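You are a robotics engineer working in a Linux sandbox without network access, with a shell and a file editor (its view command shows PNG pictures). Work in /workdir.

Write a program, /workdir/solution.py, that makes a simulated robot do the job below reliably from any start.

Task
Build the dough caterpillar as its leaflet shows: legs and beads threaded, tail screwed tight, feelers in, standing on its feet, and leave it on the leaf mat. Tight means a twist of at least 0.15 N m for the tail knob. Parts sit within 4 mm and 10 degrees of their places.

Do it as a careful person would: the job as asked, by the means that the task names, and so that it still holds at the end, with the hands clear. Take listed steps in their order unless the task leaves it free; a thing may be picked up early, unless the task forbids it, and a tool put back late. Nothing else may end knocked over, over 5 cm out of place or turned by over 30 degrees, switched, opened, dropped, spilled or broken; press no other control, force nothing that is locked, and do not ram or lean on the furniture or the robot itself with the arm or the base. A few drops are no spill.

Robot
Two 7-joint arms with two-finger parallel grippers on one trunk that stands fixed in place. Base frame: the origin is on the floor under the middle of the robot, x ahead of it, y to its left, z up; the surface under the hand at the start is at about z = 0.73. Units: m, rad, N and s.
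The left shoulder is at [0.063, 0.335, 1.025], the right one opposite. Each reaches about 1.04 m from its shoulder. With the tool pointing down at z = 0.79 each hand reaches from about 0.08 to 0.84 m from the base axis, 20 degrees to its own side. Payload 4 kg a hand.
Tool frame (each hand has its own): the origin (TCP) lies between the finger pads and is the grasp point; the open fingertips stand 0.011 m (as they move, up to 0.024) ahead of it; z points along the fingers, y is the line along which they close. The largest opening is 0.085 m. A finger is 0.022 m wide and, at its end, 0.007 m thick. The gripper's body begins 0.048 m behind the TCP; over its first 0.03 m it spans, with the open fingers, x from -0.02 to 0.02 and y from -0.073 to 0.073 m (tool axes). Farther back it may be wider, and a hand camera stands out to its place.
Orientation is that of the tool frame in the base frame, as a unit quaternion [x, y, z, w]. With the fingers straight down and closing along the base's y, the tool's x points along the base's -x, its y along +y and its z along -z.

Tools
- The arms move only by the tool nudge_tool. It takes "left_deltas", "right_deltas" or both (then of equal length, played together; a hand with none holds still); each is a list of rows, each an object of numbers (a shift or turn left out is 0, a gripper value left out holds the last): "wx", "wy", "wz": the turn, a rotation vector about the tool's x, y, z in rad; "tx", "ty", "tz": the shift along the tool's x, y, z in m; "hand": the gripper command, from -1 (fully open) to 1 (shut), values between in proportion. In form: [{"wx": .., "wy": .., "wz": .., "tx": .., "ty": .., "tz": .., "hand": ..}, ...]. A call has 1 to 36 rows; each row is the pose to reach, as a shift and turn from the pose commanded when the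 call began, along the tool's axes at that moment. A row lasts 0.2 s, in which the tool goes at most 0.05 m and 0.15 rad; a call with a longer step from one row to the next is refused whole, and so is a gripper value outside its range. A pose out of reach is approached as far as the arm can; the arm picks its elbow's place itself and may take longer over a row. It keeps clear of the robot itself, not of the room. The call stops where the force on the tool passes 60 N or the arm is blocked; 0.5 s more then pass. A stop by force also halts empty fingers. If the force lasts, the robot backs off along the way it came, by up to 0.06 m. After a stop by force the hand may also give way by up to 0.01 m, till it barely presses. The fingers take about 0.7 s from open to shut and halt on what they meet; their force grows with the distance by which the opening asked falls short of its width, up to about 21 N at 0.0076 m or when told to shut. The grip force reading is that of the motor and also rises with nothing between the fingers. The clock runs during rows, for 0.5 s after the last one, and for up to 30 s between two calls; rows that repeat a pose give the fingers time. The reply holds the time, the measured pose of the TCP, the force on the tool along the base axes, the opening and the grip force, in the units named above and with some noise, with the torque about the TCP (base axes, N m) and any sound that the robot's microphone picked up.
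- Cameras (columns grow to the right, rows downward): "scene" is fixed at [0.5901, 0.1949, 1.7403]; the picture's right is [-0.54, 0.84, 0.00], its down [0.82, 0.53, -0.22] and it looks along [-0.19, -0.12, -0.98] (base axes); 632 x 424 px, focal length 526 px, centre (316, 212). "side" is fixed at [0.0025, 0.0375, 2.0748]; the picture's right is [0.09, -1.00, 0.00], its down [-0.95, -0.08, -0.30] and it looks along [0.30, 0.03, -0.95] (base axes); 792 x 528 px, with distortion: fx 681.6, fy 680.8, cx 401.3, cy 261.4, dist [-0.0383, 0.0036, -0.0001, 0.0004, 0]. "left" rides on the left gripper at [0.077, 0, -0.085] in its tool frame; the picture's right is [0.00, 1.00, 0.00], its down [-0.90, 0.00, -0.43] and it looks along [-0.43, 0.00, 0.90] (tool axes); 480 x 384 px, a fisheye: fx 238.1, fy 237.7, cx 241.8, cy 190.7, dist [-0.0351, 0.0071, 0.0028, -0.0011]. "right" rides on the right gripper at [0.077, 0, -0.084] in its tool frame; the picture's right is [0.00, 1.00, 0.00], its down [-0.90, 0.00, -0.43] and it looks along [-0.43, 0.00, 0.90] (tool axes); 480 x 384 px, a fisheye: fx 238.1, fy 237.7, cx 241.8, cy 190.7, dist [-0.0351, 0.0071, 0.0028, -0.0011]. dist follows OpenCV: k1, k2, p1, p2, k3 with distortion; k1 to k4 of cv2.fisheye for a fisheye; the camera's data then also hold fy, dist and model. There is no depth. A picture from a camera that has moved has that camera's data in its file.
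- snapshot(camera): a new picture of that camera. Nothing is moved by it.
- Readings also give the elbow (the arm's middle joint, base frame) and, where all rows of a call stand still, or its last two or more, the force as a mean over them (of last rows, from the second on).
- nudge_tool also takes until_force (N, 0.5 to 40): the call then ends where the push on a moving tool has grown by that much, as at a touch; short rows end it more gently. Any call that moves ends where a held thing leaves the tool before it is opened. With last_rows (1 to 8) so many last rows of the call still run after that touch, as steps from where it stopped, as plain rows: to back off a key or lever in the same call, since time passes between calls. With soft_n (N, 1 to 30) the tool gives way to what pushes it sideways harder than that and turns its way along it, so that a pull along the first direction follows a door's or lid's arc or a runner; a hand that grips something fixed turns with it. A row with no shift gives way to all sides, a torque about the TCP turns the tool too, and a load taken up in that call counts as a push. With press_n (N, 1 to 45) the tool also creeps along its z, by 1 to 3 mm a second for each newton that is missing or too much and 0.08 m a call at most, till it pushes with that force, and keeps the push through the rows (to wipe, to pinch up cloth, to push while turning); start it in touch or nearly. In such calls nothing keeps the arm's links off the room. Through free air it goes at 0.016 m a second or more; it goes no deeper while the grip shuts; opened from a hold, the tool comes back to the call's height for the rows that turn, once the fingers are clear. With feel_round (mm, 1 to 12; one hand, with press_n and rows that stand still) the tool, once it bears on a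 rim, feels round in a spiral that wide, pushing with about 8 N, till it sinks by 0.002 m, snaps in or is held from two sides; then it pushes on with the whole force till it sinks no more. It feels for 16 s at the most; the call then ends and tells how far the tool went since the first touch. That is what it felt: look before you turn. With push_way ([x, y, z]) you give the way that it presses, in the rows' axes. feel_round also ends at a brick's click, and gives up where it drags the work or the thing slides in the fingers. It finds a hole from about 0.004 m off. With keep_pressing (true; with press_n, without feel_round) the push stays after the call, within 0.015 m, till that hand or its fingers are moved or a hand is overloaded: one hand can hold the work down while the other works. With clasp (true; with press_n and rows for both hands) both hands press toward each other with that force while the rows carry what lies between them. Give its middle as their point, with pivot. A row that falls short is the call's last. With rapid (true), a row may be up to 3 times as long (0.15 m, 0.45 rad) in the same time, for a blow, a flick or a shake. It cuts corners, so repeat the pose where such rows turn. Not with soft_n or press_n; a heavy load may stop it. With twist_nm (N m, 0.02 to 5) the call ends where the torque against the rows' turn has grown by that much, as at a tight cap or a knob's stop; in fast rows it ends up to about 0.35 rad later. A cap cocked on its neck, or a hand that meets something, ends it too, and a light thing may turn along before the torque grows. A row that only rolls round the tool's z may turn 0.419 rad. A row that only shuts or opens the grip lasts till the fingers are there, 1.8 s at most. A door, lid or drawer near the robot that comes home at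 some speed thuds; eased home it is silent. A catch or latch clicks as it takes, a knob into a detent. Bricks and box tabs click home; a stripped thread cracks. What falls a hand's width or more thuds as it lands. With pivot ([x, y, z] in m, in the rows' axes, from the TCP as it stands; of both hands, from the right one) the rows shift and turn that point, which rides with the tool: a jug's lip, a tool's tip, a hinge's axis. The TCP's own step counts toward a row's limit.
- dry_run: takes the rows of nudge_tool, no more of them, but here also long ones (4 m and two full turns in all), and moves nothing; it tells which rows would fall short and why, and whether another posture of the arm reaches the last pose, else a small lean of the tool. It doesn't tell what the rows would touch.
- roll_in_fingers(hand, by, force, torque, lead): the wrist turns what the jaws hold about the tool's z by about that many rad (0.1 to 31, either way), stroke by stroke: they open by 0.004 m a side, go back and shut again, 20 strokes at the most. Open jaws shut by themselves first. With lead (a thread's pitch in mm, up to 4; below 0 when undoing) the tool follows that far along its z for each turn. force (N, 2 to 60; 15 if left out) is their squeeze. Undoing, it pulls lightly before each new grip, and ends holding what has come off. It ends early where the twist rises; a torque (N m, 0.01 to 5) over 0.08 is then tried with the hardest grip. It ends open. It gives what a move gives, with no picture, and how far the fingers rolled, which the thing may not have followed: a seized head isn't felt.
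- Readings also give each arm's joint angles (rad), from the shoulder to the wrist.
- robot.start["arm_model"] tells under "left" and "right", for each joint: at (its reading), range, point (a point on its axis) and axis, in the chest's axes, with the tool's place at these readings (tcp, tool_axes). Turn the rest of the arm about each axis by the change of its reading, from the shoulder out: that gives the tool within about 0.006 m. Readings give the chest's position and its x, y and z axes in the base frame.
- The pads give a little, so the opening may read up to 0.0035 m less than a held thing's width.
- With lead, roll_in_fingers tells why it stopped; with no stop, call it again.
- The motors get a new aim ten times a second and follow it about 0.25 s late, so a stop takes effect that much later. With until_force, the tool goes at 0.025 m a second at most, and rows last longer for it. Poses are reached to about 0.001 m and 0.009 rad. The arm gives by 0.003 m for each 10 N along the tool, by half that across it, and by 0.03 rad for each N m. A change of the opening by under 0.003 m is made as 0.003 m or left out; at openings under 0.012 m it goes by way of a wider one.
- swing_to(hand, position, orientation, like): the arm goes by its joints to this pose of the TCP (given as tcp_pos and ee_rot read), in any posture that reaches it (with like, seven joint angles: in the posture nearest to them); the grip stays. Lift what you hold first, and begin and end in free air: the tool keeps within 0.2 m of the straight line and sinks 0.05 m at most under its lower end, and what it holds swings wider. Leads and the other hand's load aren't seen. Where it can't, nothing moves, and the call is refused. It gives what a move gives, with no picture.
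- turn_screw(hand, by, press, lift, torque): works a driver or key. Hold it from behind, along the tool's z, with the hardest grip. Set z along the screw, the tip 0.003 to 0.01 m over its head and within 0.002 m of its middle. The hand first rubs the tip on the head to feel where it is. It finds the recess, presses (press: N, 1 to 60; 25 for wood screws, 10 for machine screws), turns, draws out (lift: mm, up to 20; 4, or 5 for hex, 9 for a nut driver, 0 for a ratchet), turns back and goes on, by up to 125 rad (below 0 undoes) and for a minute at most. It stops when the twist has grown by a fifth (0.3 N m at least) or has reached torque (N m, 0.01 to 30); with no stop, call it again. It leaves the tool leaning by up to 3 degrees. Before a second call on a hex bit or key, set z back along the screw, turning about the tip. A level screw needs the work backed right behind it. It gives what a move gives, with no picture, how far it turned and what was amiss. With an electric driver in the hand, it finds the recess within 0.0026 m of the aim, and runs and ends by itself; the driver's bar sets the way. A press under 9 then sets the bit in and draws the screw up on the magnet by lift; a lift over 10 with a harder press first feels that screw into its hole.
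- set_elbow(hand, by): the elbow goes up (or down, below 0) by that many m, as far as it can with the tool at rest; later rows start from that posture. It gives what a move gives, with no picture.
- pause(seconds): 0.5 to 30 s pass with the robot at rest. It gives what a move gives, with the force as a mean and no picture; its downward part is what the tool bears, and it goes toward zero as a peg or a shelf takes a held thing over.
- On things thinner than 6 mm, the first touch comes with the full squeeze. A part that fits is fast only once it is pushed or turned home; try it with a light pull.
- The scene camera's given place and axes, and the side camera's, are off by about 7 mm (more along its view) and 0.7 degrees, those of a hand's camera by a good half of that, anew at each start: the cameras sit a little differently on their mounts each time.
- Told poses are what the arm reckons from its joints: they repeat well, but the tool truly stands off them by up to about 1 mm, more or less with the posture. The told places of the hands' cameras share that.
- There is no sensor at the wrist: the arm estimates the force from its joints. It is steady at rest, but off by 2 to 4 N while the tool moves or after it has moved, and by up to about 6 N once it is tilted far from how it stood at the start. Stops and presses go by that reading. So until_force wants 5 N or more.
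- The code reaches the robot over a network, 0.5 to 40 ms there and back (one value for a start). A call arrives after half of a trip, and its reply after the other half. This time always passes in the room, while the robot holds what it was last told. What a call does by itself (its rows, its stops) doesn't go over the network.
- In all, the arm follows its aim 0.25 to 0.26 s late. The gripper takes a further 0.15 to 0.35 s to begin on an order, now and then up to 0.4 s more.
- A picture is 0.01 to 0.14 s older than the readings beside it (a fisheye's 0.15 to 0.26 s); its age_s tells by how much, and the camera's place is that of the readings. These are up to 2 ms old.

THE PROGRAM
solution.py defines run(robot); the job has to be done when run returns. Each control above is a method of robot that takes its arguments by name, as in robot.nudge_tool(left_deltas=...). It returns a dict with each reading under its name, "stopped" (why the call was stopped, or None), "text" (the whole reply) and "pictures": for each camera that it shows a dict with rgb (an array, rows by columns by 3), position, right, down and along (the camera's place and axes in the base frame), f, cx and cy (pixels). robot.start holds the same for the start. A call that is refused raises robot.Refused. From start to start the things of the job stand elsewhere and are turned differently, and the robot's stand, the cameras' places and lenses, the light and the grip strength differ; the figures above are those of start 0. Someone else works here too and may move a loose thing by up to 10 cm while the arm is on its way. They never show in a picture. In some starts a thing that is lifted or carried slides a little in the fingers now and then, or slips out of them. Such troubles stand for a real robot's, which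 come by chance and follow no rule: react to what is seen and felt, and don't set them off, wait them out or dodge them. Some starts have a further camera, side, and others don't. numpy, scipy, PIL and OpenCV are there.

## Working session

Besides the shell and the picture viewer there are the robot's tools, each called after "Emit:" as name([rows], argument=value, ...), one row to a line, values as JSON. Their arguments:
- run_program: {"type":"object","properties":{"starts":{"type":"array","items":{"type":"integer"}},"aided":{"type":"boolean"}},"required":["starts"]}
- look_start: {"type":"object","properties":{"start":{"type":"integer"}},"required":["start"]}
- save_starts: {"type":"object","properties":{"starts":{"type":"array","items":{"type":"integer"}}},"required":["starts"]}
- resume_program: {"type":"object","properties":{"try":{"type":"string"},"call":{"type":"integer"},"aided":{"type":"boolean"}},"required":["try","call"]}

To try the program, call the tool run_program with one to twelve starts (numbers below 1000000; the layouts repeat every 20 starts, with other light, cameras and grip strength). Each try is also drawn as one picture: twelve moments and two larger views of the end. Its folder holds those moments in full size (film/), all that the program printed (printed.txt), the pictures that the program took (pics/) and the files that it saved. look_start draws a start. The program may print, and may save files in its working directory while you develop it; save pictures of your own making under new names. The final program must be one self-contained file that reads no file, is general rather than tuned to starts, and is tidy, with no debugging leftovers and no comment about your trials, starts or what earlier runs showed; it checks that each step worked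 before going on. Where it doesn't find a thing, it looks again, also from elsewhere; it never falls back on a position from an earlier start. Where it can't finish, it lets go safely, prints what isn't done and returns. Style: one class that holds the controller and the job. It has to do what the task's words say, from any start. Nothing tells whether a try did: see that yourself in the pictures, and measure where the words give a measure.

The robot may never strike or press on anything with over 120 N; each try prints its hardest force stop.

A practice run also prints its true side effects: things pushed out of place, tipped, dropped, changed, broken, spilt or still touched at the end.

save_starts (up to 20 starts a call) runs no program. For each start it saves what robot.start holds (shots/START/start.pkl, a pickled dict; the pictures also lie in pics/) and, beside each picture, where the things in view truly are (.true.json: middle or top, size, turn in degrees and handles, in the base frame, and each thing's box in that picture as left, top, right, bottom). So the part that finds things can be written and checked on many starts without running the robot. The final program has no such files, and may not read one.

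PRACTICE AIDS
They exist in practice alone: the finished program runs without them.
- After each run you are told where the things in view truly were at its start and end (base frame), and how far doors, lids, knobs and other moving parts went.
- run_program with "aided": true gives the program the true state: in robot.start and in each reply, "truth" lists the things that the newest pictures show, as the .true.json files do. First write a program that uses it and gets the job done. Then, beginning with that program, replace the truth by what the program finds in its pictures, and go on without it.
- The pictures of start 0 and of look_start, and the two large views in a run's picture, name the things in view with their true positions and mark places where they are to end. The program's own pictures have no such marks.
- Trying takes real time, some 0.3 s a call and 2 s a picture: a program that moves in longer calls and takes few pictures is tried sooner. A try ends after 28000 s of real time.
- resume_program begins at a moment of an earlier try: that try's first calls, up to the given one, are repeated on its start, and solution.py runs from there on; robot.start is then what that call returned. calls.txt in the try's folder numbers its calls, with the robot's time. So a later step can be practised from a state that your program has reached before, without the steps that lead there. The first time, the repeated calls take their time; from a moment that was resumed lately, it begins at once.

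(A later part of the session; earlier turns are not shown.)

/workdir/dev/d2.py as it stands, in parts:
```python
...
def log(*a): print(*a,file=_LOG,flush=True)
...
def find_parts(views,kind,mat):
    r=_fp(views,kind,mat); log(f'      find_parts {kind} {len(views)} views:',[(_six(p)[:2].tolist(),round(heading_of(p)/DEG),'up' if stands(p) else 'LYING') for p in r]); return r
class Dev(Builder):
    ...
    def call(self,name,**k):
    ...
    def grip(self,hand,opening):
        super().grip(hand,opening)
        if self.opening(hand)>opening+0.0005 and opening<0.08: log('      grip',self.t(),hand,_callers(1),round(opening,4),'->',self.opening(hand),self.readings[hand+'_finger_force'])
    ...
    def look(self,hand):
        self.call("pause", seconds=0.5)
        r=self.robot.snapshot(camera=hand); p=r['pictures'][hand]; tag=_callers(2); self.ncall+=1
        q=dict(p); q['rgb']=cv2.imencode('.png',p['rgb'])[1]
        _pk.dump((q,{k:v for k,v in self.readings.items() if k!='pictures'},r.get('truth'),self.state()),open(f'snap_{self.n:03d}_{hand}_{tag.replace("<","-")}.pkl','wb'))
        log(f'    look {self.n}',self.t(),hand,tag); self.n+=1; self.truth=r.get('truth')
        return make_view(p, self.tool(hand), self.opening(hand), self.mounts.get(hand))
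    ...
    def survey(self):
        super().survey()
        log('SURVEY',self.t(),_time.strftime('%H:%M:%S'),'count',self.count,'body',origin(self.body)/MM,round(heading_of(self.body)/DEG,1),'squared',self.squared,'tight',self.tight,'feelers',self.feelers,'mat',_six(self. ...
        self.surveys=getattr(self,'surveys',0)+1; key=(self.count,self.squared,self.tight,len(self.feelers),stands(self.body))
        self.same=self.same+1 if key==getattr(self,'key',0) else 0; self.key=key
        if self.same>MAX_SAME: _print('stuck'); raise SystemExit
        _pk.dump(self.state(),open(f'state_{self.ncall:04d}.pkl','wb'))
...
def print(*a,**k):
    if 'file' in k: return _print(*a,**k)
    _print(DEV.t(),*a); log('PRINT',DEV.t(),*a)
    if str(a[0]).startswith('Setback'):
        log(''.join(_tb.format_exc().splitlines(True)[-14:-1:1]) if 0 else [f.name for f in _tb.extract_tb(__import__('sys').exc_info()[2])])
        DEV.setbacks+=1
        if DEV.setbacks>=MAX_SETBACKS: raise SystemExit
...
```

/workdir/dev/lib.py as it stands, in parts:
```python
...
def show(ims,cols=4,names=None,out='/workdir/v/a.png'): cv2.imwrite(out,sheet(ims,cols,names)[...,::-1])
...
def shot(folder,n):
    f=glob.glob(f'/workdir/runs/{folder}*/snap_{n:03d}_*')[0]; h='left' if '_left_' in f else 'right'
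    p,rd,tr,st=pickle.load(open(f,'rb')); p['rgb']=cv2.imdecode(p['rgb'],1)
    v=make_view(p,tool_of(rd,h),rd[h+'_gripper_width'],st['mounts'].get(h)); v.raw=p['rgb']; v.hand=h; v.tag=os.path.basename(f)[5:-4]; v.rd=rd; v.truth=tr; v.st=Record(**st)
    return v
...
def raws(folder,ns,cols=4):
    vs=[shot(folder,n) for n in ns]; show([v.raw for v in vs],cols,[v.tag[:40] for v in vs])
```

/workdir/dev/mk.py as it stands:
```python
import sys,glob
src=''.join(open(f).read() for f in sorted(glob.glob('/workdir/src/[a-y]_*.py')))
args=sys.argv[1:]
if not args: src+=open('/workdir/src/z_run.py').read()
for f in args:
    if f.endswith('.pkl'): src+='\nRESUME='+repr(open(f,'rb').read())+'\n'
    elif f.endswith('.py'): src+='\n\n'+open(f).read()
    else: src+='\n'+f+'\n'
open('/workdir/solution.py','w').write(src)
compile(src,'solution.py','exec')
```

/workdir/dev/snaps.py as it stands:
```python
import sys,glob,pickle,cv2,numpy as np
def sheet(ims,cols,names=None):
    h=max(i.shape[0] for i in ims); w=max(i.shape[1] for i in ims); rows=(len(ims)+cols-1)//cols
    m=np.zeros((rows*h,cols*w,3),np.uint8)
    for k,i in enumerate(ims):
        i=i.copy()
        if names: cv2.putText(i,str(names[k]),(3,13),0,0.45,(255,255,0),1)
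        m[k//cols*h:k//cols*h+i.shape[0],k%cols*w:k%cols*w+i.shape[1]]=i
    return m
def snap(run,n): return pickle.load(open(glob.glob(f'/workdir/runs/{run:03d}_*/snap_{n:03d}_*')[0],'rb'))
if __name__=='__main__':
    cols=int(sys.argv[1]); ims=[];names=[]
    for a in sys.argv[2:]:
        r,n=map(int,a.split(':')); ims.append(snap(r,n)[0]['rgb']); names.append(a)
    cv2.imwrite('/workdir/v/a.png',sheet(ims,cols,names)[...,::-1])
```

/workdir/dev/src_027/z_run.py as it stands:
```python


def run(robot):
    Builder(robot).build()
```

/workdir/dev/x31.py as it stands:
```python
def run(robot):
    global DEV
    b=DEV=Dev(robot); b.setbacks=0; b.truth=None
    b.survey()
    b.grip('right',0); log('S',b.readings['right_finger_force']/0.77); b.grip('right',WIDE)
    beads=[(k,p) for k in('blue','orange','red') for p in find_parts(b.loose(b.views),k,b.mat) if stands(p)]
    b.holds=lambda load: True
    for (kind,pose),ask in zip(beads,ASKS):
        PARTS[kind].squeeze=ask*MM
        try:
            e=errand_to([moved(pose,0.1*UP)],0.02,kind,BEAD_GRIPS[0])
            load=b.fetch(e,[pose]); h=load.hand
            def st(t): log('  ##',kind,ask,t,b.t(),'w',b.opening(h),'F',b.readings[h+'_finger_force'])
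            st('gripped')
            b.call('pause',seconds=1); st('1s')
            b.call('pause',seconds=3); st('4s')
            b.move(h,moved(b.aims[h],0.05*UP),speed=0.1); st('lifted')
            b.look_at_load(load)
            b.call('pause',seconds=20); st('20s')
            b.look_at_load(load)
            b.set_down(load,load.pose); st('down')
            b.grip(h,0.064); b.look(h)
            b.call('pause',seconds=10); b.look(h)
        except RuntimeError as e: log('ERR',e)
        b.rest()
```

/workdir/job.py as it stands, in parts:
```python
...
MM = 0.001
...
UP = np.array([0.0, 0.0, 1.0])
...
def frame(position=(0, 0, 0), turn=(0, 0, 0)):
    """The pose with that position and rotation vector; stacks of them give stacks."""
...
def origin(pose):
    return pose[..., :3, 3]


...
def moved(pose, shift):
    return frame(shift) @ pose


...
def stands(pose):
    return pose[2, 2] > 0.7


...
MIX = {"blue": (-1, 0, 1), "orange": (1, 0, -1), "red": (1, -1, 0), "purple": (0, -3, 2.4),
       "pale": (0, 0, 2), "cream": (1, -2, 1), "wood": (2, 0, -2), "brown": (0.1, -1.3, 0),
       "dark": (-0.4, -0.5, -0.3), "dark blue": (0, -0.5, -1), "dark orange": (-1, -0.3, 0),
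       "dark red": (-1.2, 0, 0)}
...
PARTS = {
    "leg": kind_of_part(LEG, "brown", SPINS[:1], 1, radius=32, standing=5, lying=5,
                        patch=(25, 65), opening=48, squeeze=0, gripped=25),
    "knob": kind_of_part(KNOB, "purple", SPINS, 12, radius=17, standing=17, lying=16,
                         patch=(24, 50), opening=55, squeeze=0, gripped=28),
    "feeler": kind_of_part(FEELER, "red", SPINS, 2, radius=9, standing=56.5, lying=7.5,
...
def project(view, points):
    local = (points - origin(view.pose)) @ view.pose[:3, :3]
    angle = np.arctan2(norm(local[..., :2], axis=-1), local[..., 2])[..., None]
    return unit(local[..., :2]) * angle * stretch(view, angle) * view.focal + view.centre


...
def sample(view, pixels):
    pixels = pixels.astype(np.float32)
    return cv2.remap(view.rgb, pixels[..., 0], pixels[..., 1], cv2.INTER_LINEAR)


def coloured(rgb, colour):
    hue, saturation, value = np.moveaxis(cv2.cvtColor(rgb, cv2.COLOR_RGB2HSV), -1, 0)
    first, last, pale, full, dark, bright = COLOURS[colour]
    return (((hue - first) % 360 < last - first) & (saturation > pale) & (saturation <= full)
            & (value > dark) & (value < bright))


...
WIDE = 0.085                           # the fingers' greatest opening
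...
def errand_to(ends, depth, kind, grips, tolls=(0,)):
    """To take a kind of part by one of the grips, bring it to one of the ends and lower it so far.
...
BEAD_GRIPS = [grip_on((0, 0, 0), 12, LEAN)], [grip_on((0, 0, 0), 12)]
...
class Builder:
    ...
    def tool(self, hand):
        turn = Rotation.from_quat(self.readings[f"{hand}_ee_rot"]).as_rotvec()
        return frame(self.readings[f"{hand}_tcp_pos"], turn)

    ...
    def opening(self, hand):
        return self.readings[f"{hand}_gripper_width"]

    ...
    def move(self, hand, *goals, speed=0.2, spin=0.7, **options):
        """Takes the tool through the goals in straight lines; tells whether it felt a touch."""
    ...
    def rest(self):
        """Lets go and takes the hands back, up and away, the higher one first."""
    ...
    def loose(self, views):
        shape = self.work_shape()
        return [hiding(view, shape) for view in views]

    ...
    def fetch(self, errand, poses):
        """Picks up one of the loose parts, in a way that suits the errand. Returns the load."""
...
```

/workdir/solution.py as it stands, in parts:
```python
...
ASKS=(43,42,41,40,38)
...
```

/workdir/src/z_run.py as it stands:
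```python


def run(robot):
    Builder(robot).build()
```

Emit:
run_program(starts=[11,1], aided=true)

```text
start 11: the program crashed; ended at 38 s after 23 calls; force stops 0; side effects: none; picture: runs/030_start11/film.png
truly, at the start (base frame, m): leaf mat top [0.535, 0.04, 0.732], turned -90.0 degrees; caterpillar head middle [0.489, 0.009, 0.864], turned -15.0 degrees; leg piece middle [0.346, 0.099, 0.735], turned -34.0 degrees; dough bead middle [0.365, -0.009, 0.748], turned 80.0 degrees; dough bead middle [0.466, 0.312, 0.748], turned 71.0 degrees; leg piece middle [0.371, -0.189, 0.735], turned 37.0 degrees; dough bead middle [0.372, -0.089, 0.748], turned 100.0 degrees; dough bead middle [0.334, 0.204, 0.748], turned 69.0 degrees; leg piece middle [0.336, 0.33, 0.735], turned 172.0 degrees; dough bead middle [0.483, -0.26, 0.748], turned 59.0 degrees; feeler middle [0.572, 0.332, 0.765], turned 119.0 degrees; feeler middle [0.595, 0.29, 0.765], turned 119.0 degrees; tail knob middle [0.579, -0.233, 0.747], turned -91.0 degrees; feeler block middle [0.584, 0.311, 0.741], turned -61.0 degrees; door lever middle [0.089, 0.522, 1.021], turned to -0.0 degrees (shut 0.0, open 40.0); dough caterpillar leaflet middle [0.767, -0.067, 0.863], turned -88.0 degrees
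truly, at the end (base frame, m): leaf mat top [0.535, 0.04, 0.732], turned -90.0 degrees; caterpillar head middle [0.489, 0.009, 0.864], turned -15.0 degrees; leg piece middle [0.346, 0.099, 0.735], turned -34.0 degrees; dough bead middle [0.365, -0.009, 0.748], turned 80.0 degrees; dough bead middle [0.466, 0.312, 0.748], turned 71.0 degrees; leg piece middle [0.371, -0.189, 0.735], turned 37.0 degrees; dough bead middle [0.372, -0.089, 0.748], turned 100.0 degrees; dough bead middle [0.334, 0.204, 0.748], turned 69.0 degrees; leg piece middle [0.336, 0.33, 0.735], turned 172.0 degrees; dough bead middle [0.483, -0.26, 0.748], turned 59.0 degrees; feeler middle [0.572, 0.332, 0.765], turned 119.0 degrees; feeler middle [0.595, 0.29, 0.765], turned 119.0 degrees; tail knob middle [0.579, -0.233, 0.747], turned -91.0 degrees; dough caterpillar leaflet middle [0.767, -0.067, 0.863], turned -88.0 degrees; feeler block middle [0.584, 0.311, 0.741], turned -61.0 degrees; dough star middle [0.372, -0.396, 0.739], turned -105.0 degrees
truly, parts that move: door lever turns from 0 (shut) to 40 (open) degrees: -0 at the start, -0 to -0 on the way, -0 at the end
Traceback (most recent call last):
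  File "solution.py", line 1546, in run
    load=b.fetch(e,[pose]); h=load.hand
  File "solution.py", line 1011, in fetch
    views = self.loose([self.look(hand)])
                        ~~~~~~~~~^^^^^^
  File "solution.py", line 1488, in look
    _pk.dump((q,{k:v for k,v in self.readings.items() if k!='pictures'},r.get('truth'),self.state()),open(f'snap_{self.n:03d}_{hand}_{tag.replace("<","-")}.pkl','wb'))
    ~~~~~~~~^^^^^^^^^^^^^^^^^^^^^^^^^^^^^^^^^^^^^^^^^^^^^^^^^^^^^^^^^^^^^^^^^^^^^^^^^^^^^^^^^^^^^^^^^^^^^^^^^^^^^^^^^^^^^^^^^^^^^^^^^^^^^^^^^^^^^^^^^^^^^^^^^^^^^^^^^^^
AttributeError: Can't get local object 'run.<locals>.<lambda>'

start 1: the program crashed; ended at 38 s after 23 calls; force stops 0; side effects: none; picture: runs/030_start1/film.png
truly, at the start (base frame, m): leaf mat top [0.535, 0.04, 0.732], turned -90.0 degrees; caterpillar head middle [0.506, 0.079, 0.864], turned 24.0 degrees; leg piece middle [0.355, 0.091, 0.735], turned -37.0 degrees; dough bead middle [0.316, 0.009, 0.748], turned 88.0 degrees; dough bead middle [0.558, 0.318, 0.748], turned 84.0 degrees; leg piece middle [0.346, -0.2, 0.735], turned 35.0 degrees; dough bead middle [0.377, -0.03, 0.748], turned 90.0 degrees; dough bead middle [0.331, 0.192, 0.748], turned 122.0 degrees; leg piece middle [0.451, 0.362, 0.735], turned 134.0 degrees; dough bead middle [0.376, -0.115, 0.748], turned 100.0 degrees; feeler middle [0.624, 0.357, 0.765], turned 108.0 degrees; feeler middle [0.638, 0.312, 0.765], turned 108.0 degrees; tail knob middle [0.605, -0.236, 0.747], turned -98.0 degrees; door lever middle [0.089, 0.522, 1.021], turned to -0.0 degrees (shut 0.0, open 40.0); feeler block middle [0.631, 0.334, 0.741], turned -72.0 degrees
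truly, at the end (base frame, m): leaf mat top [0.535, 0.04, 0.732], turned -90.0 degrees; caterpillar head middle [0.506, 0.079, 0.864], turned 24.0 degrees; leg piece middle [0.355, 0.091, 0.735], turned -37.0 degrees; dough bead middle [0.316, 0.009, 0.748], turned 88.0 degrees; dough bead middle [0.558, 0.318, 0.748], turned 84.0 degrees; leg piece middle [0.346, -0.2, 0.735], turned 35.0 degrees; dough bead middle [0.377, -0.03, 0.748], turned 90.0 degrees; dough bead middle [0.331, 0.192, 0.748], turned 122.0 degrees; leg piece middle [0.451, 0.362, 0.735], turned 134.0 degrees; dough bead middle [0.376, -0.115, 0.748], turned 100.0 degrees; feeler middle [0.624, 0.357, 0.765], turned 108.0 degrees; feeler middle [0.638, 0.312, 0.765], turned 108.0 degrees; tail knob middle [0.605, -0.236, 0.747], turned -98.0 degrees; feeler block middle [0.631, 0.334, 0.741], turned -72.0 degrees; heart middle [0.467, -0.383, 0.739], turned -80.0 degrees; door lever middle [0.089, 0.522, 1.021], turned to -0.0 degrees (shut 0.0, open 40.0)
truly, parts that move: door lever turns from 0 (shut) to 40 (open) degrees: -0 at the start, -0 to -0 on the way, -0 at the end
Traceback (most recent call last):
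  File "solution.py", line 1546, in run
    load=b.fetch(e,[pose]); h=load.hand
  File "solution.py", line 1011, in fetch
    views = self.loose([self.look(hand)])
                        ~~~~~~~~~^^^^^^
  File "solution.py", line 1488, in look
    _pk.dump((q,{k:v for k,v in self.readings.items() if k!='pictures'},r.get('truth'),self.state()),open(f'snap_{self.n:03d}_{hand}_{tag.replace("<","-")}.pkl','wb'))
    ~~~~~~~~^^^^^^^^^^^^^^^^^^^^^^^^^^^^^^^^^^^^^^^^^^^^^^^^^^^^^^^^^^^^^^^^^^^^^^^^^^^^^^^^^^^^^^^^^^^^^^^^^^^^^^^^^^^^^^^^^^^^^^^^^^^^^^^^^^^^^^^^^^^^^^^^^^^^^^^^^^^
AttributeError: Can't get local object 'run.<locals>.<lambda>'
```

```bash
cd /workdir; sed -i 's/b.holds=lambda load: True/Dev.holds=lambda self,load: True/' dev/x31.py; python3 dev/mk.py dev/d2.py "ASKS=(43,42,41,40,38)" dev/x31.py
```

```text
(no output)
```

Emit:
run_program(starts=[11,1], aided=true)

```text
start 11: the program ran to its end; ended at 347 s after 158 calls; force stops 0; side effects: none; picture: runs/031_start11/film.png
truly, at the start (base frame, m): leaf mat top [0.535, 0.04, 0.732], turned -90.0 degrees; caterpillar head middle [0.489, 0.009, 0.864], turned -15.0 degrees; leg piece middle [0.346, 0.099, 0.735], turned -34.0 degrees; dough bead middle [0.365, -0.009, 0.748], turned 80.0 degrees; dough bead middle [0.466, 0.312, 0.748], turned 71.0 degrees; leg piece middle [0.371, -0.189, 0.735], turned 37.0 degrees; dough bead middle [0.372, -0.089, 0.748], turned 100.0 degrees; dough bead middle [0.334, 0.204, 0.748], turned 69.0 degrees; leg piece middle [0.336, 0.33, 0.735], turned 172.0 degrees; dough bead middle [0.483, -0.26, 0.748], turned 59.0 degrees; feeler middle [0.572, 0.332, 0.765], turned 119.0 degrees; feeler middle [0.595, 0.29, 0.765], turned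 119.0 degrees; tail knob middle [0.579, -0.233, 0.747], turned -91.0 degrees; feeler block middle [0.584, 0.311, 0.741], turned -61.0 degrees; door lever middle [0.089, 0.522, 1.021], turned to -0.0 degrees (shut 0.0, open 40.0); dough caterpillar leaflet middle [0.767, -0.067, 0.863], turned -88.0 degrees
truly, at the end (base frame, m): leaf mat top [0.535, 0.04, 0.732], turned -90.0 degrees; caterpillar head middle [0.489, 0.009, 0.864], turned -15.0 degrees; leg piece middle [0.346, 0.099, 0.735], turned -34.0 degrees; dough bead middle [0.364, -0.009, 0.748], turned 80.0 degrees; dough bead middle [0.466, 0.311, 0.748], turned 72.0 degrees; leg piece middle [0.371, -0.189, 0.735], turned 37.0 degrees; dough bead middle [0.372, -0.089, 0.748], turned 101.0 degrees; dough bead middle [0.349, 0.213, 0.752], turned 83.0 degrees; leg piece middle [0.336, 0.33, 0.735], turned 172.0 degrees; dough bead middle [0.483, -0.26, 0.748], turned 58.0 degrees; feeler middle [0.572, 0.332, 0.765], turned 119.0 degrees; feeler middle [0.595, 0.29, 0.765], turned 119.0 degrees; tail knob middle [0.579, -0.233, 0.747], turned -91.0 degrees; feeler block middle [0.584, 0.311, 0.741], turned -61.0 degrees; dough caterpillar leaflet middle [0.767, -0.067, 0.863], turned -88.0 degrees; heart middle [0.467, -0.383, 0.739], turned -80.0 degrees
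truly, parts that move: door lever turns from 0 (shut) to 40 (open) degrees: -0 at the start, -0 to -0 on the way, -0 at the end

start 1: the program ran to its end; ended at 259 s after 125 calls; force stops 0; side effects: none; picture: runs/031_start1/film.png
truly, at the start (base frame, m): leaf mat top [0.535, 0.04, 0.732], turned -90.0 degrees; caterpillar head middle [0.506, 0.079, 0.864], turned 24.0 degrees; leg piece middle [0.355, 0.091, 0.735], turned -37.0 degrees; dough bead middle [0.316, 0.009, 0.748], turned 88.0 degrees; dough bead middle [0.558, 0.318, 0.748], turned 84.0 degrees; leg piece middle [0.346, -0.2, 0.735], turned 35.0 degrees; dough bead middle [0.377, -0.03, 0.748], turned 90.0 degrees; dough bead middle [0.331, 0.192, 0.748], turned 122.0 degrees; leg piece middle [0.451, 0.362, 0.735], turned 134.0 degrees; dough bead middle [0.376, -0.115, 0.748], turned 100.0 degrees; feeler middle [0.624, 0.357, 0.765], turned 108.0 degrees; feeler middle [0.638, 0.312, 0.765], turned 108.0 degrees; tail knob middle [0.605, -0.236, 0.747], turned -98.0 degrees; door lever middle [0.089, 0.522, 1.021], turned to -0.0 degrees (shut 0.0, open 40.0); feeler block middle [0.631, 0.334, 0.741], turned -72.0 degrees
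truly, at the end (base frame, m): leaf mat top [0.535, 0.04, 0.732], turned -90.0 degrees; caterpillar head middle [0.506, 0.079, 0.864], turned 24.0 degrees; leg piece middle [0.355, 0.091, 0.735], turned -37.0 degrees; dough bead middle [0.316, 0.009, 0.748], turned 88.0 degrees; dough bead middle [0.558, 0.317, 0.748], turned 84.0 degrees; leg piece middle [0.346, -0.2, 0.735], turned 35.0 degrees; dough bead middle [0.377, -0.03, 0.748], turned 90.0 degrees; dough bead middle [0.33, 0.191, 0.748], turned 123.0 degrees; leg piece middle [0.451, 0.362, 0.735], turned 134.0 degrees; dough bead middle [0.373, -0.115, 0.748], turned 103.0 degrees; feeler middle [0.624, 0.357, 0.765], turned 108.0 degrees; feeler middle [0.638, 0.312, 0.765], turned 108.0 degrees; tail knob middle [0.605, -0.236, 0.747], turned -98.0 degrees; feeler block middle [0.631, 0.334, 0.741], turned -72.0 degrees; heart middle [0.467, -0.383, 0.739], turned -80.0 degrees; door lever middle [0.089, 0.522, 1.021], turned to -0.0 degrees (shut 0.0, open 40.0)
truly, parts that move: door lever turns from 0 (shut) to 40 (open) degrees: -0 at the start, -0 to -0 on the way, -0 at the end
```

```bash
cd /workdir; for s in 11 1; do grep -E "^S |##|ERR|held|stopped|SOUND|look .*(pick_up|run)" runs/031_start$s/log.txt | cut -c1-170; done
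```

```text
S 21.688311688311686
    look 4 [38s c23] left fetch<run
    look 5 [42s c27] left pick_up<fetch
  ## blue 43 gripped [44s c29] w 0.0435 F 1.0
  ## blue 43 1s [46s c30] w 0.0435 F 0.6
  ## blue 43 4s [49s c31] w 0.0435 F 0.3
  ## blue 43 lifted [50s c32] w 0.0435 F 0.6
      held [-0.4  0.5 -0.6  0.1 -0.8 -0. ] change [ 0.1  0.5  0.   0.1 -0.8 -0. ] w 0.0435 true-est [ 0.1  -0.03  0.07] tilt 0 yaw 80.0 vs -91
  ## blue 43 20s [72s c35] w 0.0435 F 1.3
      held [-0.4  0.5 -0.6  0.1 -0.9 -0. ] change [ 0.   0.1  0.   0.  -0.1 -0. ] w 0.0435 true-est [ 0.05 -0.02 -0.04] tilt 0 yaw 80.0 vs -91
  ## blue 43 down [75s c39] w 0.0435 F 0.3
    look 8 [78s c42] left run<_run_code
    look 9 [89s c45] left run<_run_code
    look 10 [108s c53] left fetch<run
    look 11 [112s c57] left pick_up<fetch
  ## blue 42 gripped [114s c59] w 0.0401 F 13.9
  ## blue 42 1s [116s c60] w 0.0422 F 0.6
  ## blue 42 4s [119s c61] w 0.0422 F 0.4
      [120s c62] nudge_tool run<_run_code left [0.3405, 0.2044, 0.7707] F [0.6, -1.2, -1.9] w 0.0422 ['stopped in row 1 (left hand): the held thing left the tool; the com
ERR stopped in row 1 (left hand): the held thing left the tool; the commanded pose is now the measured one
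    look 12 [141s c71] left fetch<run
    look 13 [146s c75] left pick_up<fetch
  ## orange 41 gripped [148s c77] w 0.0415 F 1.3
  ## orange 41 1s [149s c78] w 0.0415 F 0.8
  ## orange 41 4s [153s c79] w 0.0415 F 1.2
  ## orange 41 lifted [154s c80] w 0.0415 F 1.0
      held [ 0.4 -0.  -0.2 -0.  -0.1 -0. ] change [ 0.  -0.  -0.  -0.  -0.1 -0. ] w 0.0415 true-est [-0.44 -0.53  0.21] tilt 0 yaw 71.0 vs 91
  ## orange 41 20s [176s c83] w 0.0415 F 0.6
      held [ 0.4 -0.  -0.2 -0.  -0.2 -0. ] change [ 0.  -0.  -0.  -0.  -0.1 -0. ] w 0.0415 true-est [-0.56 -0.44  0.23] tilt 0 yaw 71.0 vs 91
  ## orange 41 down [179s c87] w 0.0415 F 0.7
    look 16 [181s c90] left run<_run_code
    look 17 [193s c93] left run<_run_code
    look 18 [217s c102] right fetch<run
    look 19 [221s c106] right pick_up<fetch
  ## orange 40 gripped [224s c108] w 0.0401 F 2.1
  ## orange 40 1s [225s c109] w 0.0401 F 2.8
  ## orange 40 4s [229s c110] w 0.0401 F 2.8
  ## orange 40 lifted [230s c111] w 0.0401 F 1.6
      held [ 0.3  0.  -1.   0.  -0.1  0. ] change [ 0.   0.   0.1  0.  -0.1  0. ] w 0.0401 true-est [-0.15 -0.03 -0.52] tilt 0 yaw 58.0 vs -121
  ## orange 40 20s [251s c114] w 0.0401 F 1.9
      held [ 0.3  0.1 -0.9  0.  -0.2  0. ] change [ 0.   0.   0.1  0.  -0.1  0. ] w 0.0401 true-est [-0.16 -0.   -0.7 ] tilt 0 yaw 58.0 vs -121
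  ## orange 40 down [255s c118] w 0.0401 F 2.4
    look 22 [257s c121] right run<_run_code
    look 23 [269s c124] right run<_run_code
    look 24 [287s c132] right fetch<run
    look 25 [291s c136] right pick_up<fetch
  ## red 38 gripped [293s c138] w 0.0367 F 13.8
  ## red 38 1s [295s c139] w 0.0384 F 2.7
  ## red 38 4s [298s c140] w 0.0381 F 2.0
  ## red 38 lifted [299s c141] w 0.0381 F 1.8
      held [-0.1 -0.   0.2 -0.  -0.   0. ] change [-0. -0. -0. -0. -0.  0.] w 0.0381 true-est [ 0.13  0.54 -0.65] tilt 0 yaw 101.0 vs 147
  ## red 38 20s [321s c144] w 0.0381 F 1.5
      held [-0.1  0.   0.2 -0.  -0.1  0. ] change [-0.  0. -0. -0. -0.  0.] w 0.0381 true-est [ 0.14  0.55 -0.73] tilt 0 yaw 101.0 vs 147
  ## red 38 down [324s c148] w 0.0381 F 1.8
    look 28 [326s c151] right run<_run_code
    look 29 [338s c154] right run<_run_code
S 24.805194805194805
    look 4 [38s c23] left fetch<run
    look 5 [42s c27] left pick_up<fetch
  ## blue 43 gripped [44s c29] w 0.0437 F 0.6
  ## blue 43 1s [46s c30] w 0.0437 F 0.4
  ## blue 43 4s [50s c31] w 0.0437 F 1.0
  ## blue 43 lifted [51s c32] w 0.0437 F 0.3
      held [-0.4 -0.  -0.8 -0.   0.1  0. ] change [-0.  -0.  -0.1 -0.   0.1  0. ] w 0.0437 true-est [-0.98 -0.15 -0.53] tilt 0 yaw 123.0 vs 179
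  ## blue 43 20s [72s c35] w 0.0437 F 0.3
      held [-0.4 -0.1 -0.9 -0.   0.1  0. ] change [-0. -0. -0. -0.  0.  0.] w 0.0437 true-est [-0.99 -0.19 -0.6 ] tilt 0 yaw 123.0 vs 179
  ## blue 43 down [75s c39] w 0.0437 F 0.4
    look 8 [78s c42] left run<_run_code
    look 9 [89s c45] left run<_run_code
    look 10 [108s c53] right fetch<run
    look 11 [112s c57] right pick_up<fetch
ERR the part isn't between the fingers
    look 12 [132s c66] left fetch<run
    look 13 [137s c70] left pick_up<fetch
      [139s c72] nudge_tool grip<grip left [0.5545, 0.3084, 0.7574] F [0.3, 0.6, 0.2] w 0.0415 ['stopped in row 1 (left hand): the held thing left the tool; the commanded
  ## orange 41 gripped [139s c72] w 0.0415 F 1.3
  ## orange 41 1s [141s c73] w 0.0412 F 1.3
  ## orange 41 4s [144s c74] w 0.0412 F 1.1
  ## orange 41 lifted [146s c75] w 0.0412 F 1.1
      held [ 0.9 -0.  -0.1  0.  -0.1 -0. ] change [ 0.  -0.  -0.   0.  -0.1 -0. ] w 0.0412 true-est [-0.35  1.91 -0.07] tilt 0 yaw 84.0 vs 61
  ## orange 41 20s [167s c78] w 0.0412 F 0.9
      held [ 0.9 -0.  -0.2  0.  -0.2 -0. ] change [ 0.  -0.  -0.   0.  -0.1 -0. ] w 0.0412 true-est [-0.35  1.91 -0.04] tilt 0 yaw 84.0 vs 61
  ## orange 41 down [170s c82] w 0.0412 F 0.1
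    look 16 [173s c85] left run<_run_code
    look 17 [184s c88] left run<_run_code
    look 18 [208s c98] right fetch<run
    look 19 [213s c102] right pick_up<fetch
  ## orange 40 gripped [214s c104] w 0.0412 F 1.9
  ## orange 40 1s [216s c105] w 0.0403 F 1.3
  ## orange 40 4s [220s c106] w 0.0403 F 1.6
      [220s c107] nudge_tool run<_run_code right [0.3794, -0.1211, 0.77] F [2.2, 0.0, -0.5] w 0.0403 ['stopped in row 1 (right hand): the held thing left the tool; the co
ERR stopped in row 1 (right hand): the held thing left the tool; the commanded pose is now the measured one
    look 20 [241s c116] right fetch<run
    look 21 [245s c120] right pick_up<fetch
ERR the part isn't between the fingers
```

```bash
cd /workdir; grep -A3 -E "look (11|21) " runs/031_start1/log.txt | cut -c1-150; cat > dev/q1.py <<'E'
exec(open('dev/lib.py').read())
ims=[];names=[]
def crop(f,n,c=(236,245),r=60,z=2):
    v=shot(f,n); im=v.raw[c[1]-r:c[1]+r,c[0]-r:c[0]+r]; im=(255*(im/255.)**0.7).astype('u1')
    ims.append(cv2.resize(im,None,fx=z,fy=z,interpolation=cv2.INTER_CUBIC)); names.append(f[4:]+' '+v.tag[:12])
    return v
def width(v):
    # widest run of saturated colour near the TCP
    c=project(v,(v.tool@frame((0,0,0.012)))[:3,3][None])[0]
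    hsv=cv2.cvtColor(v.rgb,cv2.COLOR_RGB2HSV)
    col=max(('blue','orange','red'),key=lambda k:coloured(v.rgb[int(c[1])-9:int(c[1])+9,int(c[0])-9:int(c[0])+9].copy(),k).sum())
    xs=np.arange(-60,60.1,0.1); ws=[]
    for dy in range(-8,9,2):
        p=sample(v,np.c_[c[0]+xs,c[1]+dy+0*xs][None])[0]; p=(p/p.sum(1,keepdims=True))@np.array(MIX[col])
        g=np.gradient(cv2.GaussianBlur(p[None],(0,0),8)[0]); l=np.argmax(g[100:300])+100; r=np.argmin(g[900:1100])+900
        ws.append(xs[r]-xs[l])
    d=norm((v.tool@frame((0,0,0.012)))[:3,3]-origin(v.pose))
    return 2*d*np.sin(np.sort(ws)[-3]/2/v.focal[0])/MM
for f,rows in (('031_start11',[(5,6,8,9),(13,14,16,17),(19,20,22,23),(25,26,28,29)]),('031_start1',[(5,6,8,9),(13,14,16,17),(11,21)])):
    for r in rows: print(f,r,[round(width(crop(f,n)),1) for n in r])
show(ims,6,names)
E
python3 dev/q1.py
```

```text
    look 11 [112s c57] right pick_up<fetch
      fit pick_up score 0.44 shift [ 0.03  0.   -0.  ] turn [-0. -0. -0.] -> [315.57   9.11 748.16]
      fit pick_up score 0.22 shift [-0.13  0.05  0.53] turn [ 0.  0. -0.] -> [315.43   9.16 748.69]
ERR the part isn't between the fingers
--
    look 21 [245s c120] right pick_up<fetch
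      fit pick_up score 0.52 shift [-0.18  0.2   0.27] turn [-0.   -0.01  0.  ] -> [377.01 -30.12 748.36]
      fit pick_up score 0.29 shift [-0.2   0.08  0.09] turn [0. 0. 0.] -> [376.8  -30.04 748.45]
ERR the part isn't between the fingers
031_start11 (5, 6, 8, 9) [np.float64(43.0), np.float64(45.0), np.float64(43.1), np.float64(43.1)]
031_start11 (13, 14, 16, 17) [np.float64(43.4), np.float64(44.3), np.float64(43.4), np.float64(43.4)]
031_start11 (19, 20, 22, 23) [np.float64(43.5), np.float64(40.9), np.float64(43.3), np.float64(43.3)]
031_start11 (25, 26, 28, 29) [np.float64(42.4), np.float64(39.2), np.float64(41.6), np.float64(41.4)]
031_start1 (5, 6, 8, 9) [np.float64(43.0), np.float64(45.0), np.float64(43.1), np.float64(43.1)]
031_start1 (13, 14, 16, 17) [np.float64(43.4), np.float64(44.3), np.float64(43.4), np.float64(43.4)]
031_start1 (11, 21) [np.float64(45.5), np.float64(42.8)]
```

View /workdir/v/a.png

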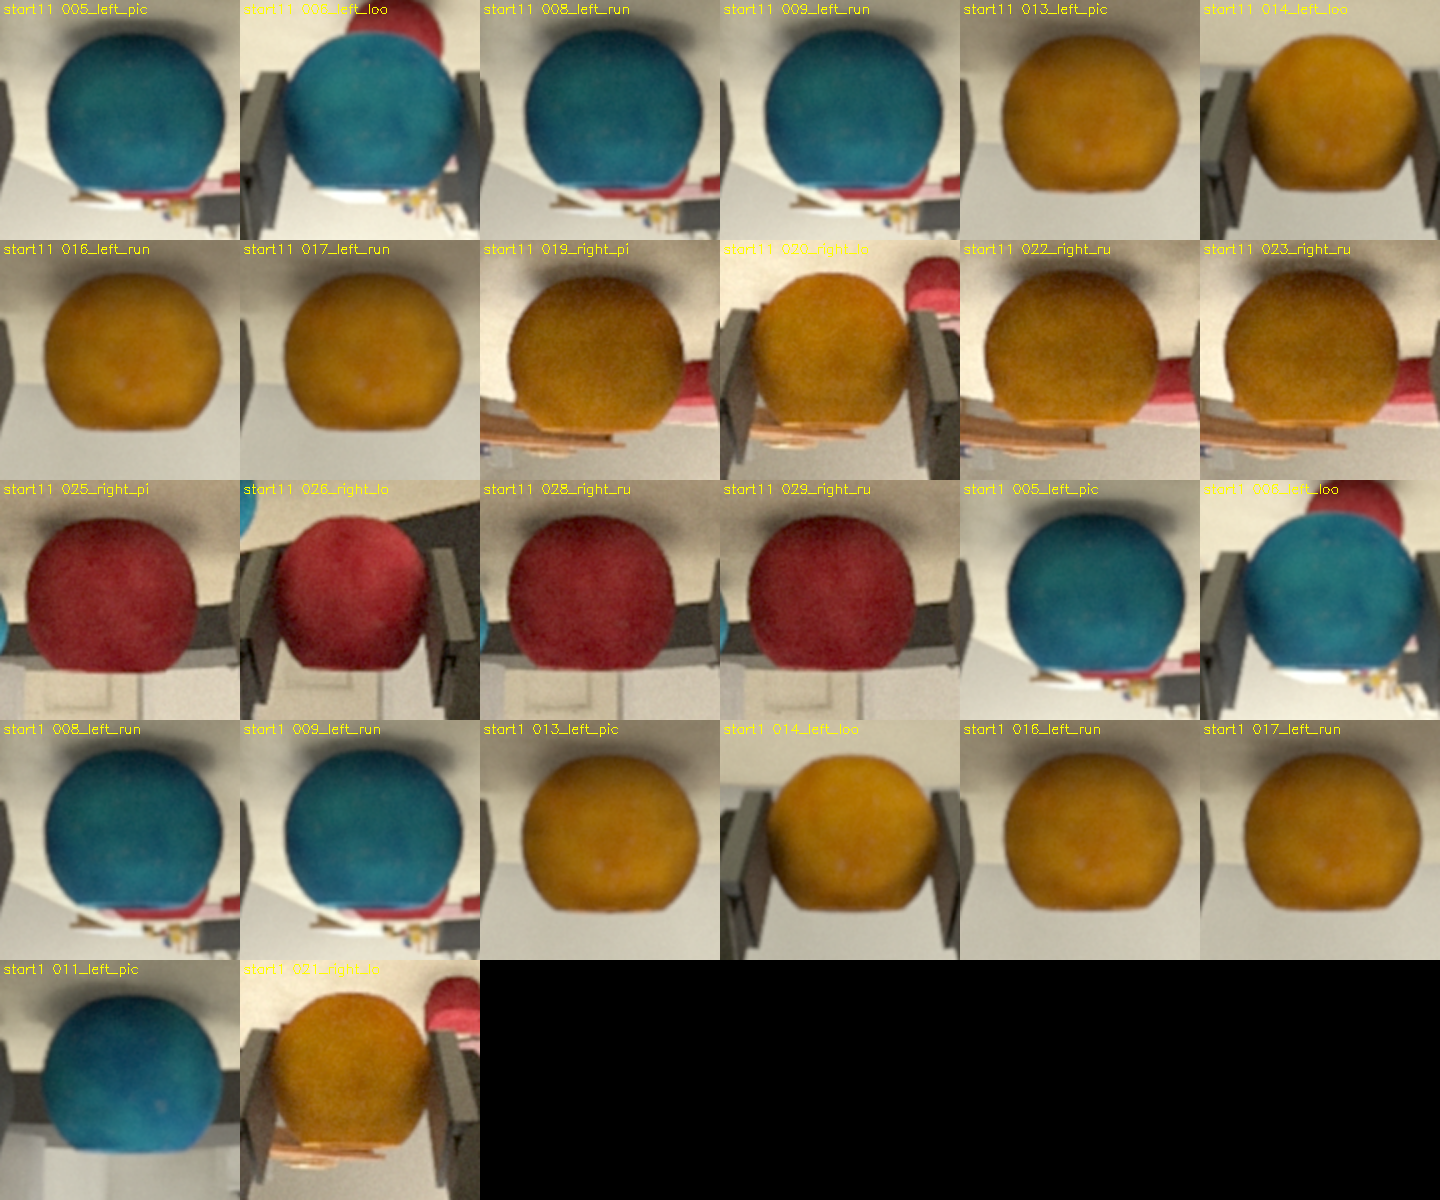

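```bash
cd /workdir; sed -i "s#f=glob.glob(f'/workdir/runs/{folder}\*/snap_{n:03d}_\*')\[0\]#f=(glob.glob(f'/workdir/runs/{folder}/snap_{n:03d}_*') or glob.glob(f'/workdir/runs/{folder}*/snap_{n:03d}_*'))[0]#" dev/lib.py; cat > dev/q2.py <<'E'
exec(open('dev/lib.py').read())
raws('031_start1',[10,11,19,20,21,13],3)
E
python3 dev/q2.py; sed -i "s/for f,rows in .*/for f,rows in (('031_start1',[(5,6,8,9),(13,14,16,17),(11,21)]),):/; s/^show.*//" dev/q1.py; python3 dev/q1.py
```

```text
031_start1 (5, 6, 8, 9) [np.float64(45.9), np.float64(44.7), np.float64(45.9), np.float64(45.8)]
031_start1 (13, 14, 16, 17) [np.float64(44.4), np.float64(43.5), np.float64(44.2), np.float64(44.3)]
031_start1 (11, 21) [np.float64(47.5), np.float64(48.7)]
```

View /workdir/v/a.png

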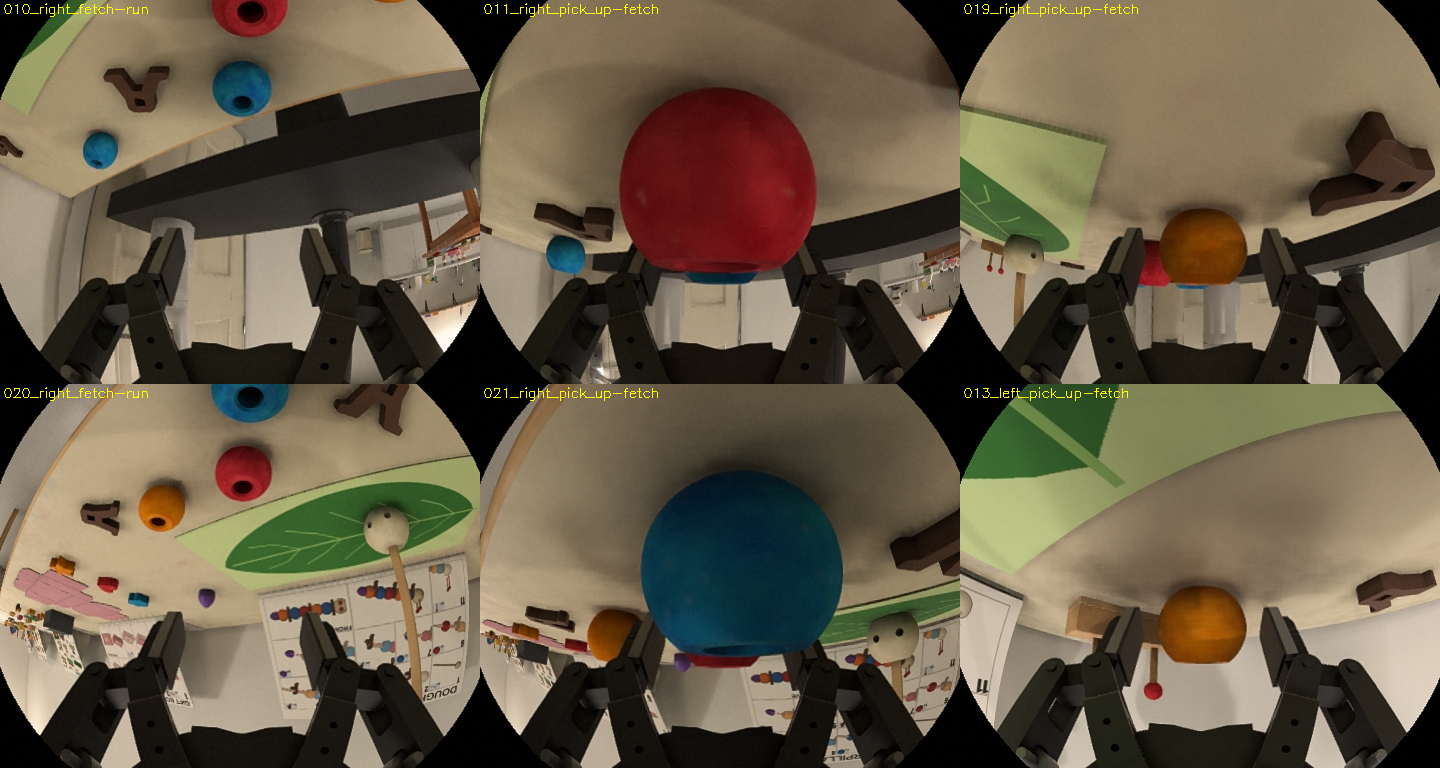

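```bash
cd /workdir; cat > dev/x31.py <<'E'
def run(robot):
    global DEV
    b=DEV=Dev(robot); b.setbacks=0; b.truth=None
    b.survey()
    b.grip('right',0); log('S',b.readings['right_finger_force']/0.77); b.grip('right',WIDE)
    beads=[(k,p) for k in('blue','orange','red') for p in find_parts(b.loose(b.views),k,b.mat) if stands(p)]
    Dev.holds=lambda self,load: True
    for (kind,pose),(mode,asks) in zip(beads,ASKS):
        PARTS[kind].squeeze=64*MM
        try:
            e=errand_to([moved(pose,0.1*UP)],0.02,kind,BEAD_GRIPS[0])
            load=b.fetch(e,[pose]); h=load.hand
            def st(): return f"{b.opening(h)/MM:.1f}/{b.readings[h+'_finger_force']}"+('!' if b.readings['stopped'] else '')
            for k in range(4):
                out=[]; t=b.readings['t']
                if mode=='calls':
                    for a in asks: b.grip(h,a*MM); out.append(st())
                else:
                    b.call('nudge_tool',**{h+'_deltas':[{'hand':1-2*a*MM/WIDE} for a in asks]}); out.append(st())
                t=b.readings['t']-t
                b.call('pause',seconds=1); out.append('| '+st())
                start=b.aims[h]
                try:
                    b.move(h,moved(start,0.03*UP),speed=0.1); out.append('up '+st())
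                    b.move(h,moved(start,0.002*UP),speed=0.1); b.move(h,start,speed=0.01)
                finally: log('  ##',kind,mode,asks,f'{t:.1f}s',*out)
                b.grip(h,0.064)
            b.look(h)
        except RuntimeError as e: log('ERR',e)
        b.rest()
E
python3 dev/mk.py dev/d2.py "ASKS=[('calls',(47,44,40.8)),('calls',(47,40.5)),('rows',(56,50,47,43.8,40.5)),('calls',(46.4,43.2,40)),('calls',(40.5,))]" dev/x31.py
```

```text
(no output)
```

Emit:
run_program(starts=[11,2,13], aided=true)

```text
start 11: the program ran to its end; ended at 276 s after 203 calls; force stops 0; side effects: none; picture: runs/032_start11/film.png
truly, at the start (base frame, m): leaf mat top [0.535, 0.04, 0.732], turned -90.0 degrees; caterpillar head middle [0.489, 0.009, 0.864], turned -15.0 degrees; leg piece middle [0.346, 0.099, 0.735], turned -34.0 degrees; dough bead middle [0.365, -0.009, 0.748], turned 80.0 degrees; dough bead middle [0.466, 0.312, 0.748], turned 71.0 degrees; leg piece middle [0.371, -0.189, 0.735], turned 37.0 degrees; dough bead middle [0.372, -0.089, 0.748], turned 100.0 degrees; dough bead middle [0.334, 0.204, 0.748], turned 69.0 degrees; leg piece middle [0.336, 0.33, 0.735], turned 172.0 degrees; dough bead middle [0.483, -0.26, 0.748], turned 59.0 degrees; feeler middle [0.572, 0.332, 0.765], turned 119.0 degrees; feeler middle [0.595, 0.29, 0.765], turned 119.0 degrees; tail knob middle [0.579, -0.233, 0.747], turned -91.0 degrees; feeler block middle [0.584, 0.311, 0.741], turned -61.0 degrees; door lever middle [0.089, 0.522, 1.021], turned to -0.0 degrees (shut 0.0, open 40.0); dough caterpillar leaflet middle [0.767, -0.067, 0.863], turned -88.0 degrees
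truly, at the end (base frame, m): leaf mat top [0.535, 0.04, 0.732], turned -90.0 degrees; caterpillar head middle [0.489, 0.009, 0.864], turned -15.0 degrees; leg piece middle [0.346, 0.099, 0.735], turned -34.0 degrees; dough bead middle [0.301, -0.068, 0.748], turned 81.0 degrees; dough bead middle [0.467, 0.313, 0.748], turned 75.0 degrees; leg piece middle [0.371, -0.189, 0.735], turned 37.0 degrees; dough bead middle [0.373, -0.088, 0.748], turned 103.0 degrees; dough bead middle [0.334, 0.204, 0.748], turned 72.0 degrees; leg piece middle [0.336, 0.33, 0.735], turned 172.0 degrees; dough bead middle [0.483, -0.26, 0.748], turned 58.0 degrees; feeler middle [0.572, 0.332, 0.765], turned 119.0 degrees; feeler middle [0.595, 0.29, 0.765], turned 119.0 degrees; tail knob middle [0.579, -0.233, 0.747], turned -91.0 degrees; feeler block middle [0.584, 0.311, 0.741], turned -61.0 degrees; heart middle [0.467, -0.383, 0.739], turned -80.0 degrees; dough caterpillar leaflet middle [0.767, -0.067, 0.863], turned -88.0 degrees
truly, parts that move: door lever turns from 0 (shut) to 40 (open) degrees: -0 at the start, -0 to -0 on the way, -0 at the end

start 2: the program ran to its end; ended at 278 s after 206 calls; force stops 0; side effects: none; picture: runs/032_start2/film.png
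truly, at the start (base frame, m): leaf mat top [0.535, 0.04, 0.732], turned -90.0 degrees; caterpillar head middle [0.541, 0.079, 0.864], turned -8.0 degrees; leg piece middle [0.334, 0.08, 0.735], turned -29.0 degrees; dough bead middle [0.357, -0.003, 0.748], turned 88.0 degrees; dough bead middle [0.479, 0.336, 0.748], turned 81.0 degrees; leg piece middle [0.375, -0.221, 0.735], turned 36.0 degrees; dough bead middle [0.356, -0.12, 0.748], turned 98.0 degrees; dough bead middle [0.338, 0.176, 0.748], turned 116.0 degrees; leg piece middle [0.394, 0.342, 0.735], turned -177.0 degrees; dough bead middle [0.478, -0.215, 0.748], turned 120.0 degrees; feeler middle [0.584, 0.366, 0.765], turned 56.0 degrees; feeler middle [0.557, 0.326, 0.765], turned 56.0 degrees; tail knob middle [0.632, -0.224, 0.747], turned -92.0 degrees; door lever middle [0.089, 0.522, 1.021], turned to -0.0 degrees (shut 0.0, open 40.0); feeler block middle [0.571, 0.346, 0.741], turned -124.0 degrees
truly, at the end (base frame, m): leaf mat top [0.535, 0.04, 0.732], turned -90.0 degrees; caterpillar head middle [0.541, 0.079, 0.864], turned -8.0 degrees; leg piece middle [0.334, 0.08, 0.735], turned -29.0 degrees; dough bead middle [0.409, 0.042, 0.748], turned 100.0 degrees; dough bead middle [0.479, 0.336, 0.748], turned 79.0 degrees; leg piece middle [0.375, -0.221, 0.735], turned 36.0 degrees; dough bead middle [0.356, -0.12, 0.748], turned 101.0 degrees; dough bead middle [0.337, 0.175, 0.748], turned 116.0 degrees; leg piece middle [0.394, 0.342, 0.735], turned -177.0 degrees; dough bead middle [0.479, -0.215, 0.748], turned 120.0 degrees; feeler middle [0.584, 0.366, 0.765], turned 56.0 degrees; feeler middle [0.557, 0.326, 0.765], turned 56.0 degrees; tail knob middle [0.632, -0.224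, 0.747], turned -92.0 degrees; feeler block middle [0.571, 0.346, 0.741], turned -124.0 degrees; heart middle [0.467, -0.383, 0.739], turned -80.0 degrees; door lever middle [0.089, 0.522, 1.021], turned to -0.0 degrees (shut 0.0, open 40.0)
truly, parts that move: door lever turns from 0 (shut) to 40 (open) degrees: -0 at the start, -0 to -0 on the way, -0 at the end

start 13: the program ran to its end; ended at 228 s after 164 calls; force stops 0; side effects: none; picture: runs/032_start13/film.png
truly, at the start (base frame, m): leaf mat top [0.535, 0.04, 0.732], turned -90.0 degrees; caterpillar head middle [0.551, -0.007, 0.864], turned 20.0 degrees; leg piece middle [0.338, 0.082, 0.735], turned 0.0 degrees; dough bead middle [0.389, 0.005, 0.748], turned 92.0 degrees; dough bead middle [0.51, 0.335, 0.748], turned 85.0 degrees; leg piece middle [0.397, -0.198, 0.735], turned 4.0 degrees; dough bead middle [0.382, -0.064, 0.748], turned 66.0 degrees; dough bead middle [0.379, 0.206, 0.748], turned 67.0 degrees; leg piece middle [0.416, 0.332, 0.735], turned -172.0 degrees; dough bead middle [0.498, -0.215, 0.748], turned 89.0 degrees; feeler middle [0.618, 0.331, 0.765], turned 78.0 degrees; feeler middle [0.608, 0.284, 0.765], turned 78.0 degrees; tail knob middle [0.595, -0.205, 0.747], turned -59.0 degrees; feeler block middle [0.613, 0.307, 0.741], turned -102.0 degrees
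truly, at the end (base frame, m): leaf mat top [0.535, 0.04, 0.732], turned -90.0 degrees; caterpillar head middle [0.551, -0.007, 0.864], turned 20.0 degrees; leg piece middle [0.338, 0.082, 0.735], turned 0.0 degrees; dough bead middle [0.39, 0.004, 0.748], turned 93.0 degrees; dough bead middle [0.51, 0.335, 0.748], turned 85.0 degrees; leg piece middle [0.397, -0.198, 0.735], turned 4.0 degrees; dough bead middle [0.382, -0.063, 0.748], turned 67.0 degrees; dough bead middle [0.378, 0.206, 0.748], turned 68.0 degrees; leg piece middle [0.416, 0.332, 0.735], turned -172.0 degrees; dough bead middle [0.497, -0.215, 0.748], turned 90.0 degrees; feeler middle [0.618, 0.331, 0.765], turned 78.0 degrees; feeler middle [0.608, 0.284, 0.765], turned 78.0 degrees; tail knob middle [0.595, -0.205, 0.747], turned -59.0 degrees; feeler block middle [0.613, 0.307, 0.741], turned -102.0 degrees; heart middle [0.467, -0.383, 0.739], turned -80.0 degrees; door lever middle [0.088, 0.522, 1.021], turned to -0.0 degrees (shut 0.0, open 40.0)
truly, parts that move: door lever turns from 0 (shut) to 40 (open) degrees: -0 at the start, -0 to -0 on the way, -0 at the end
```

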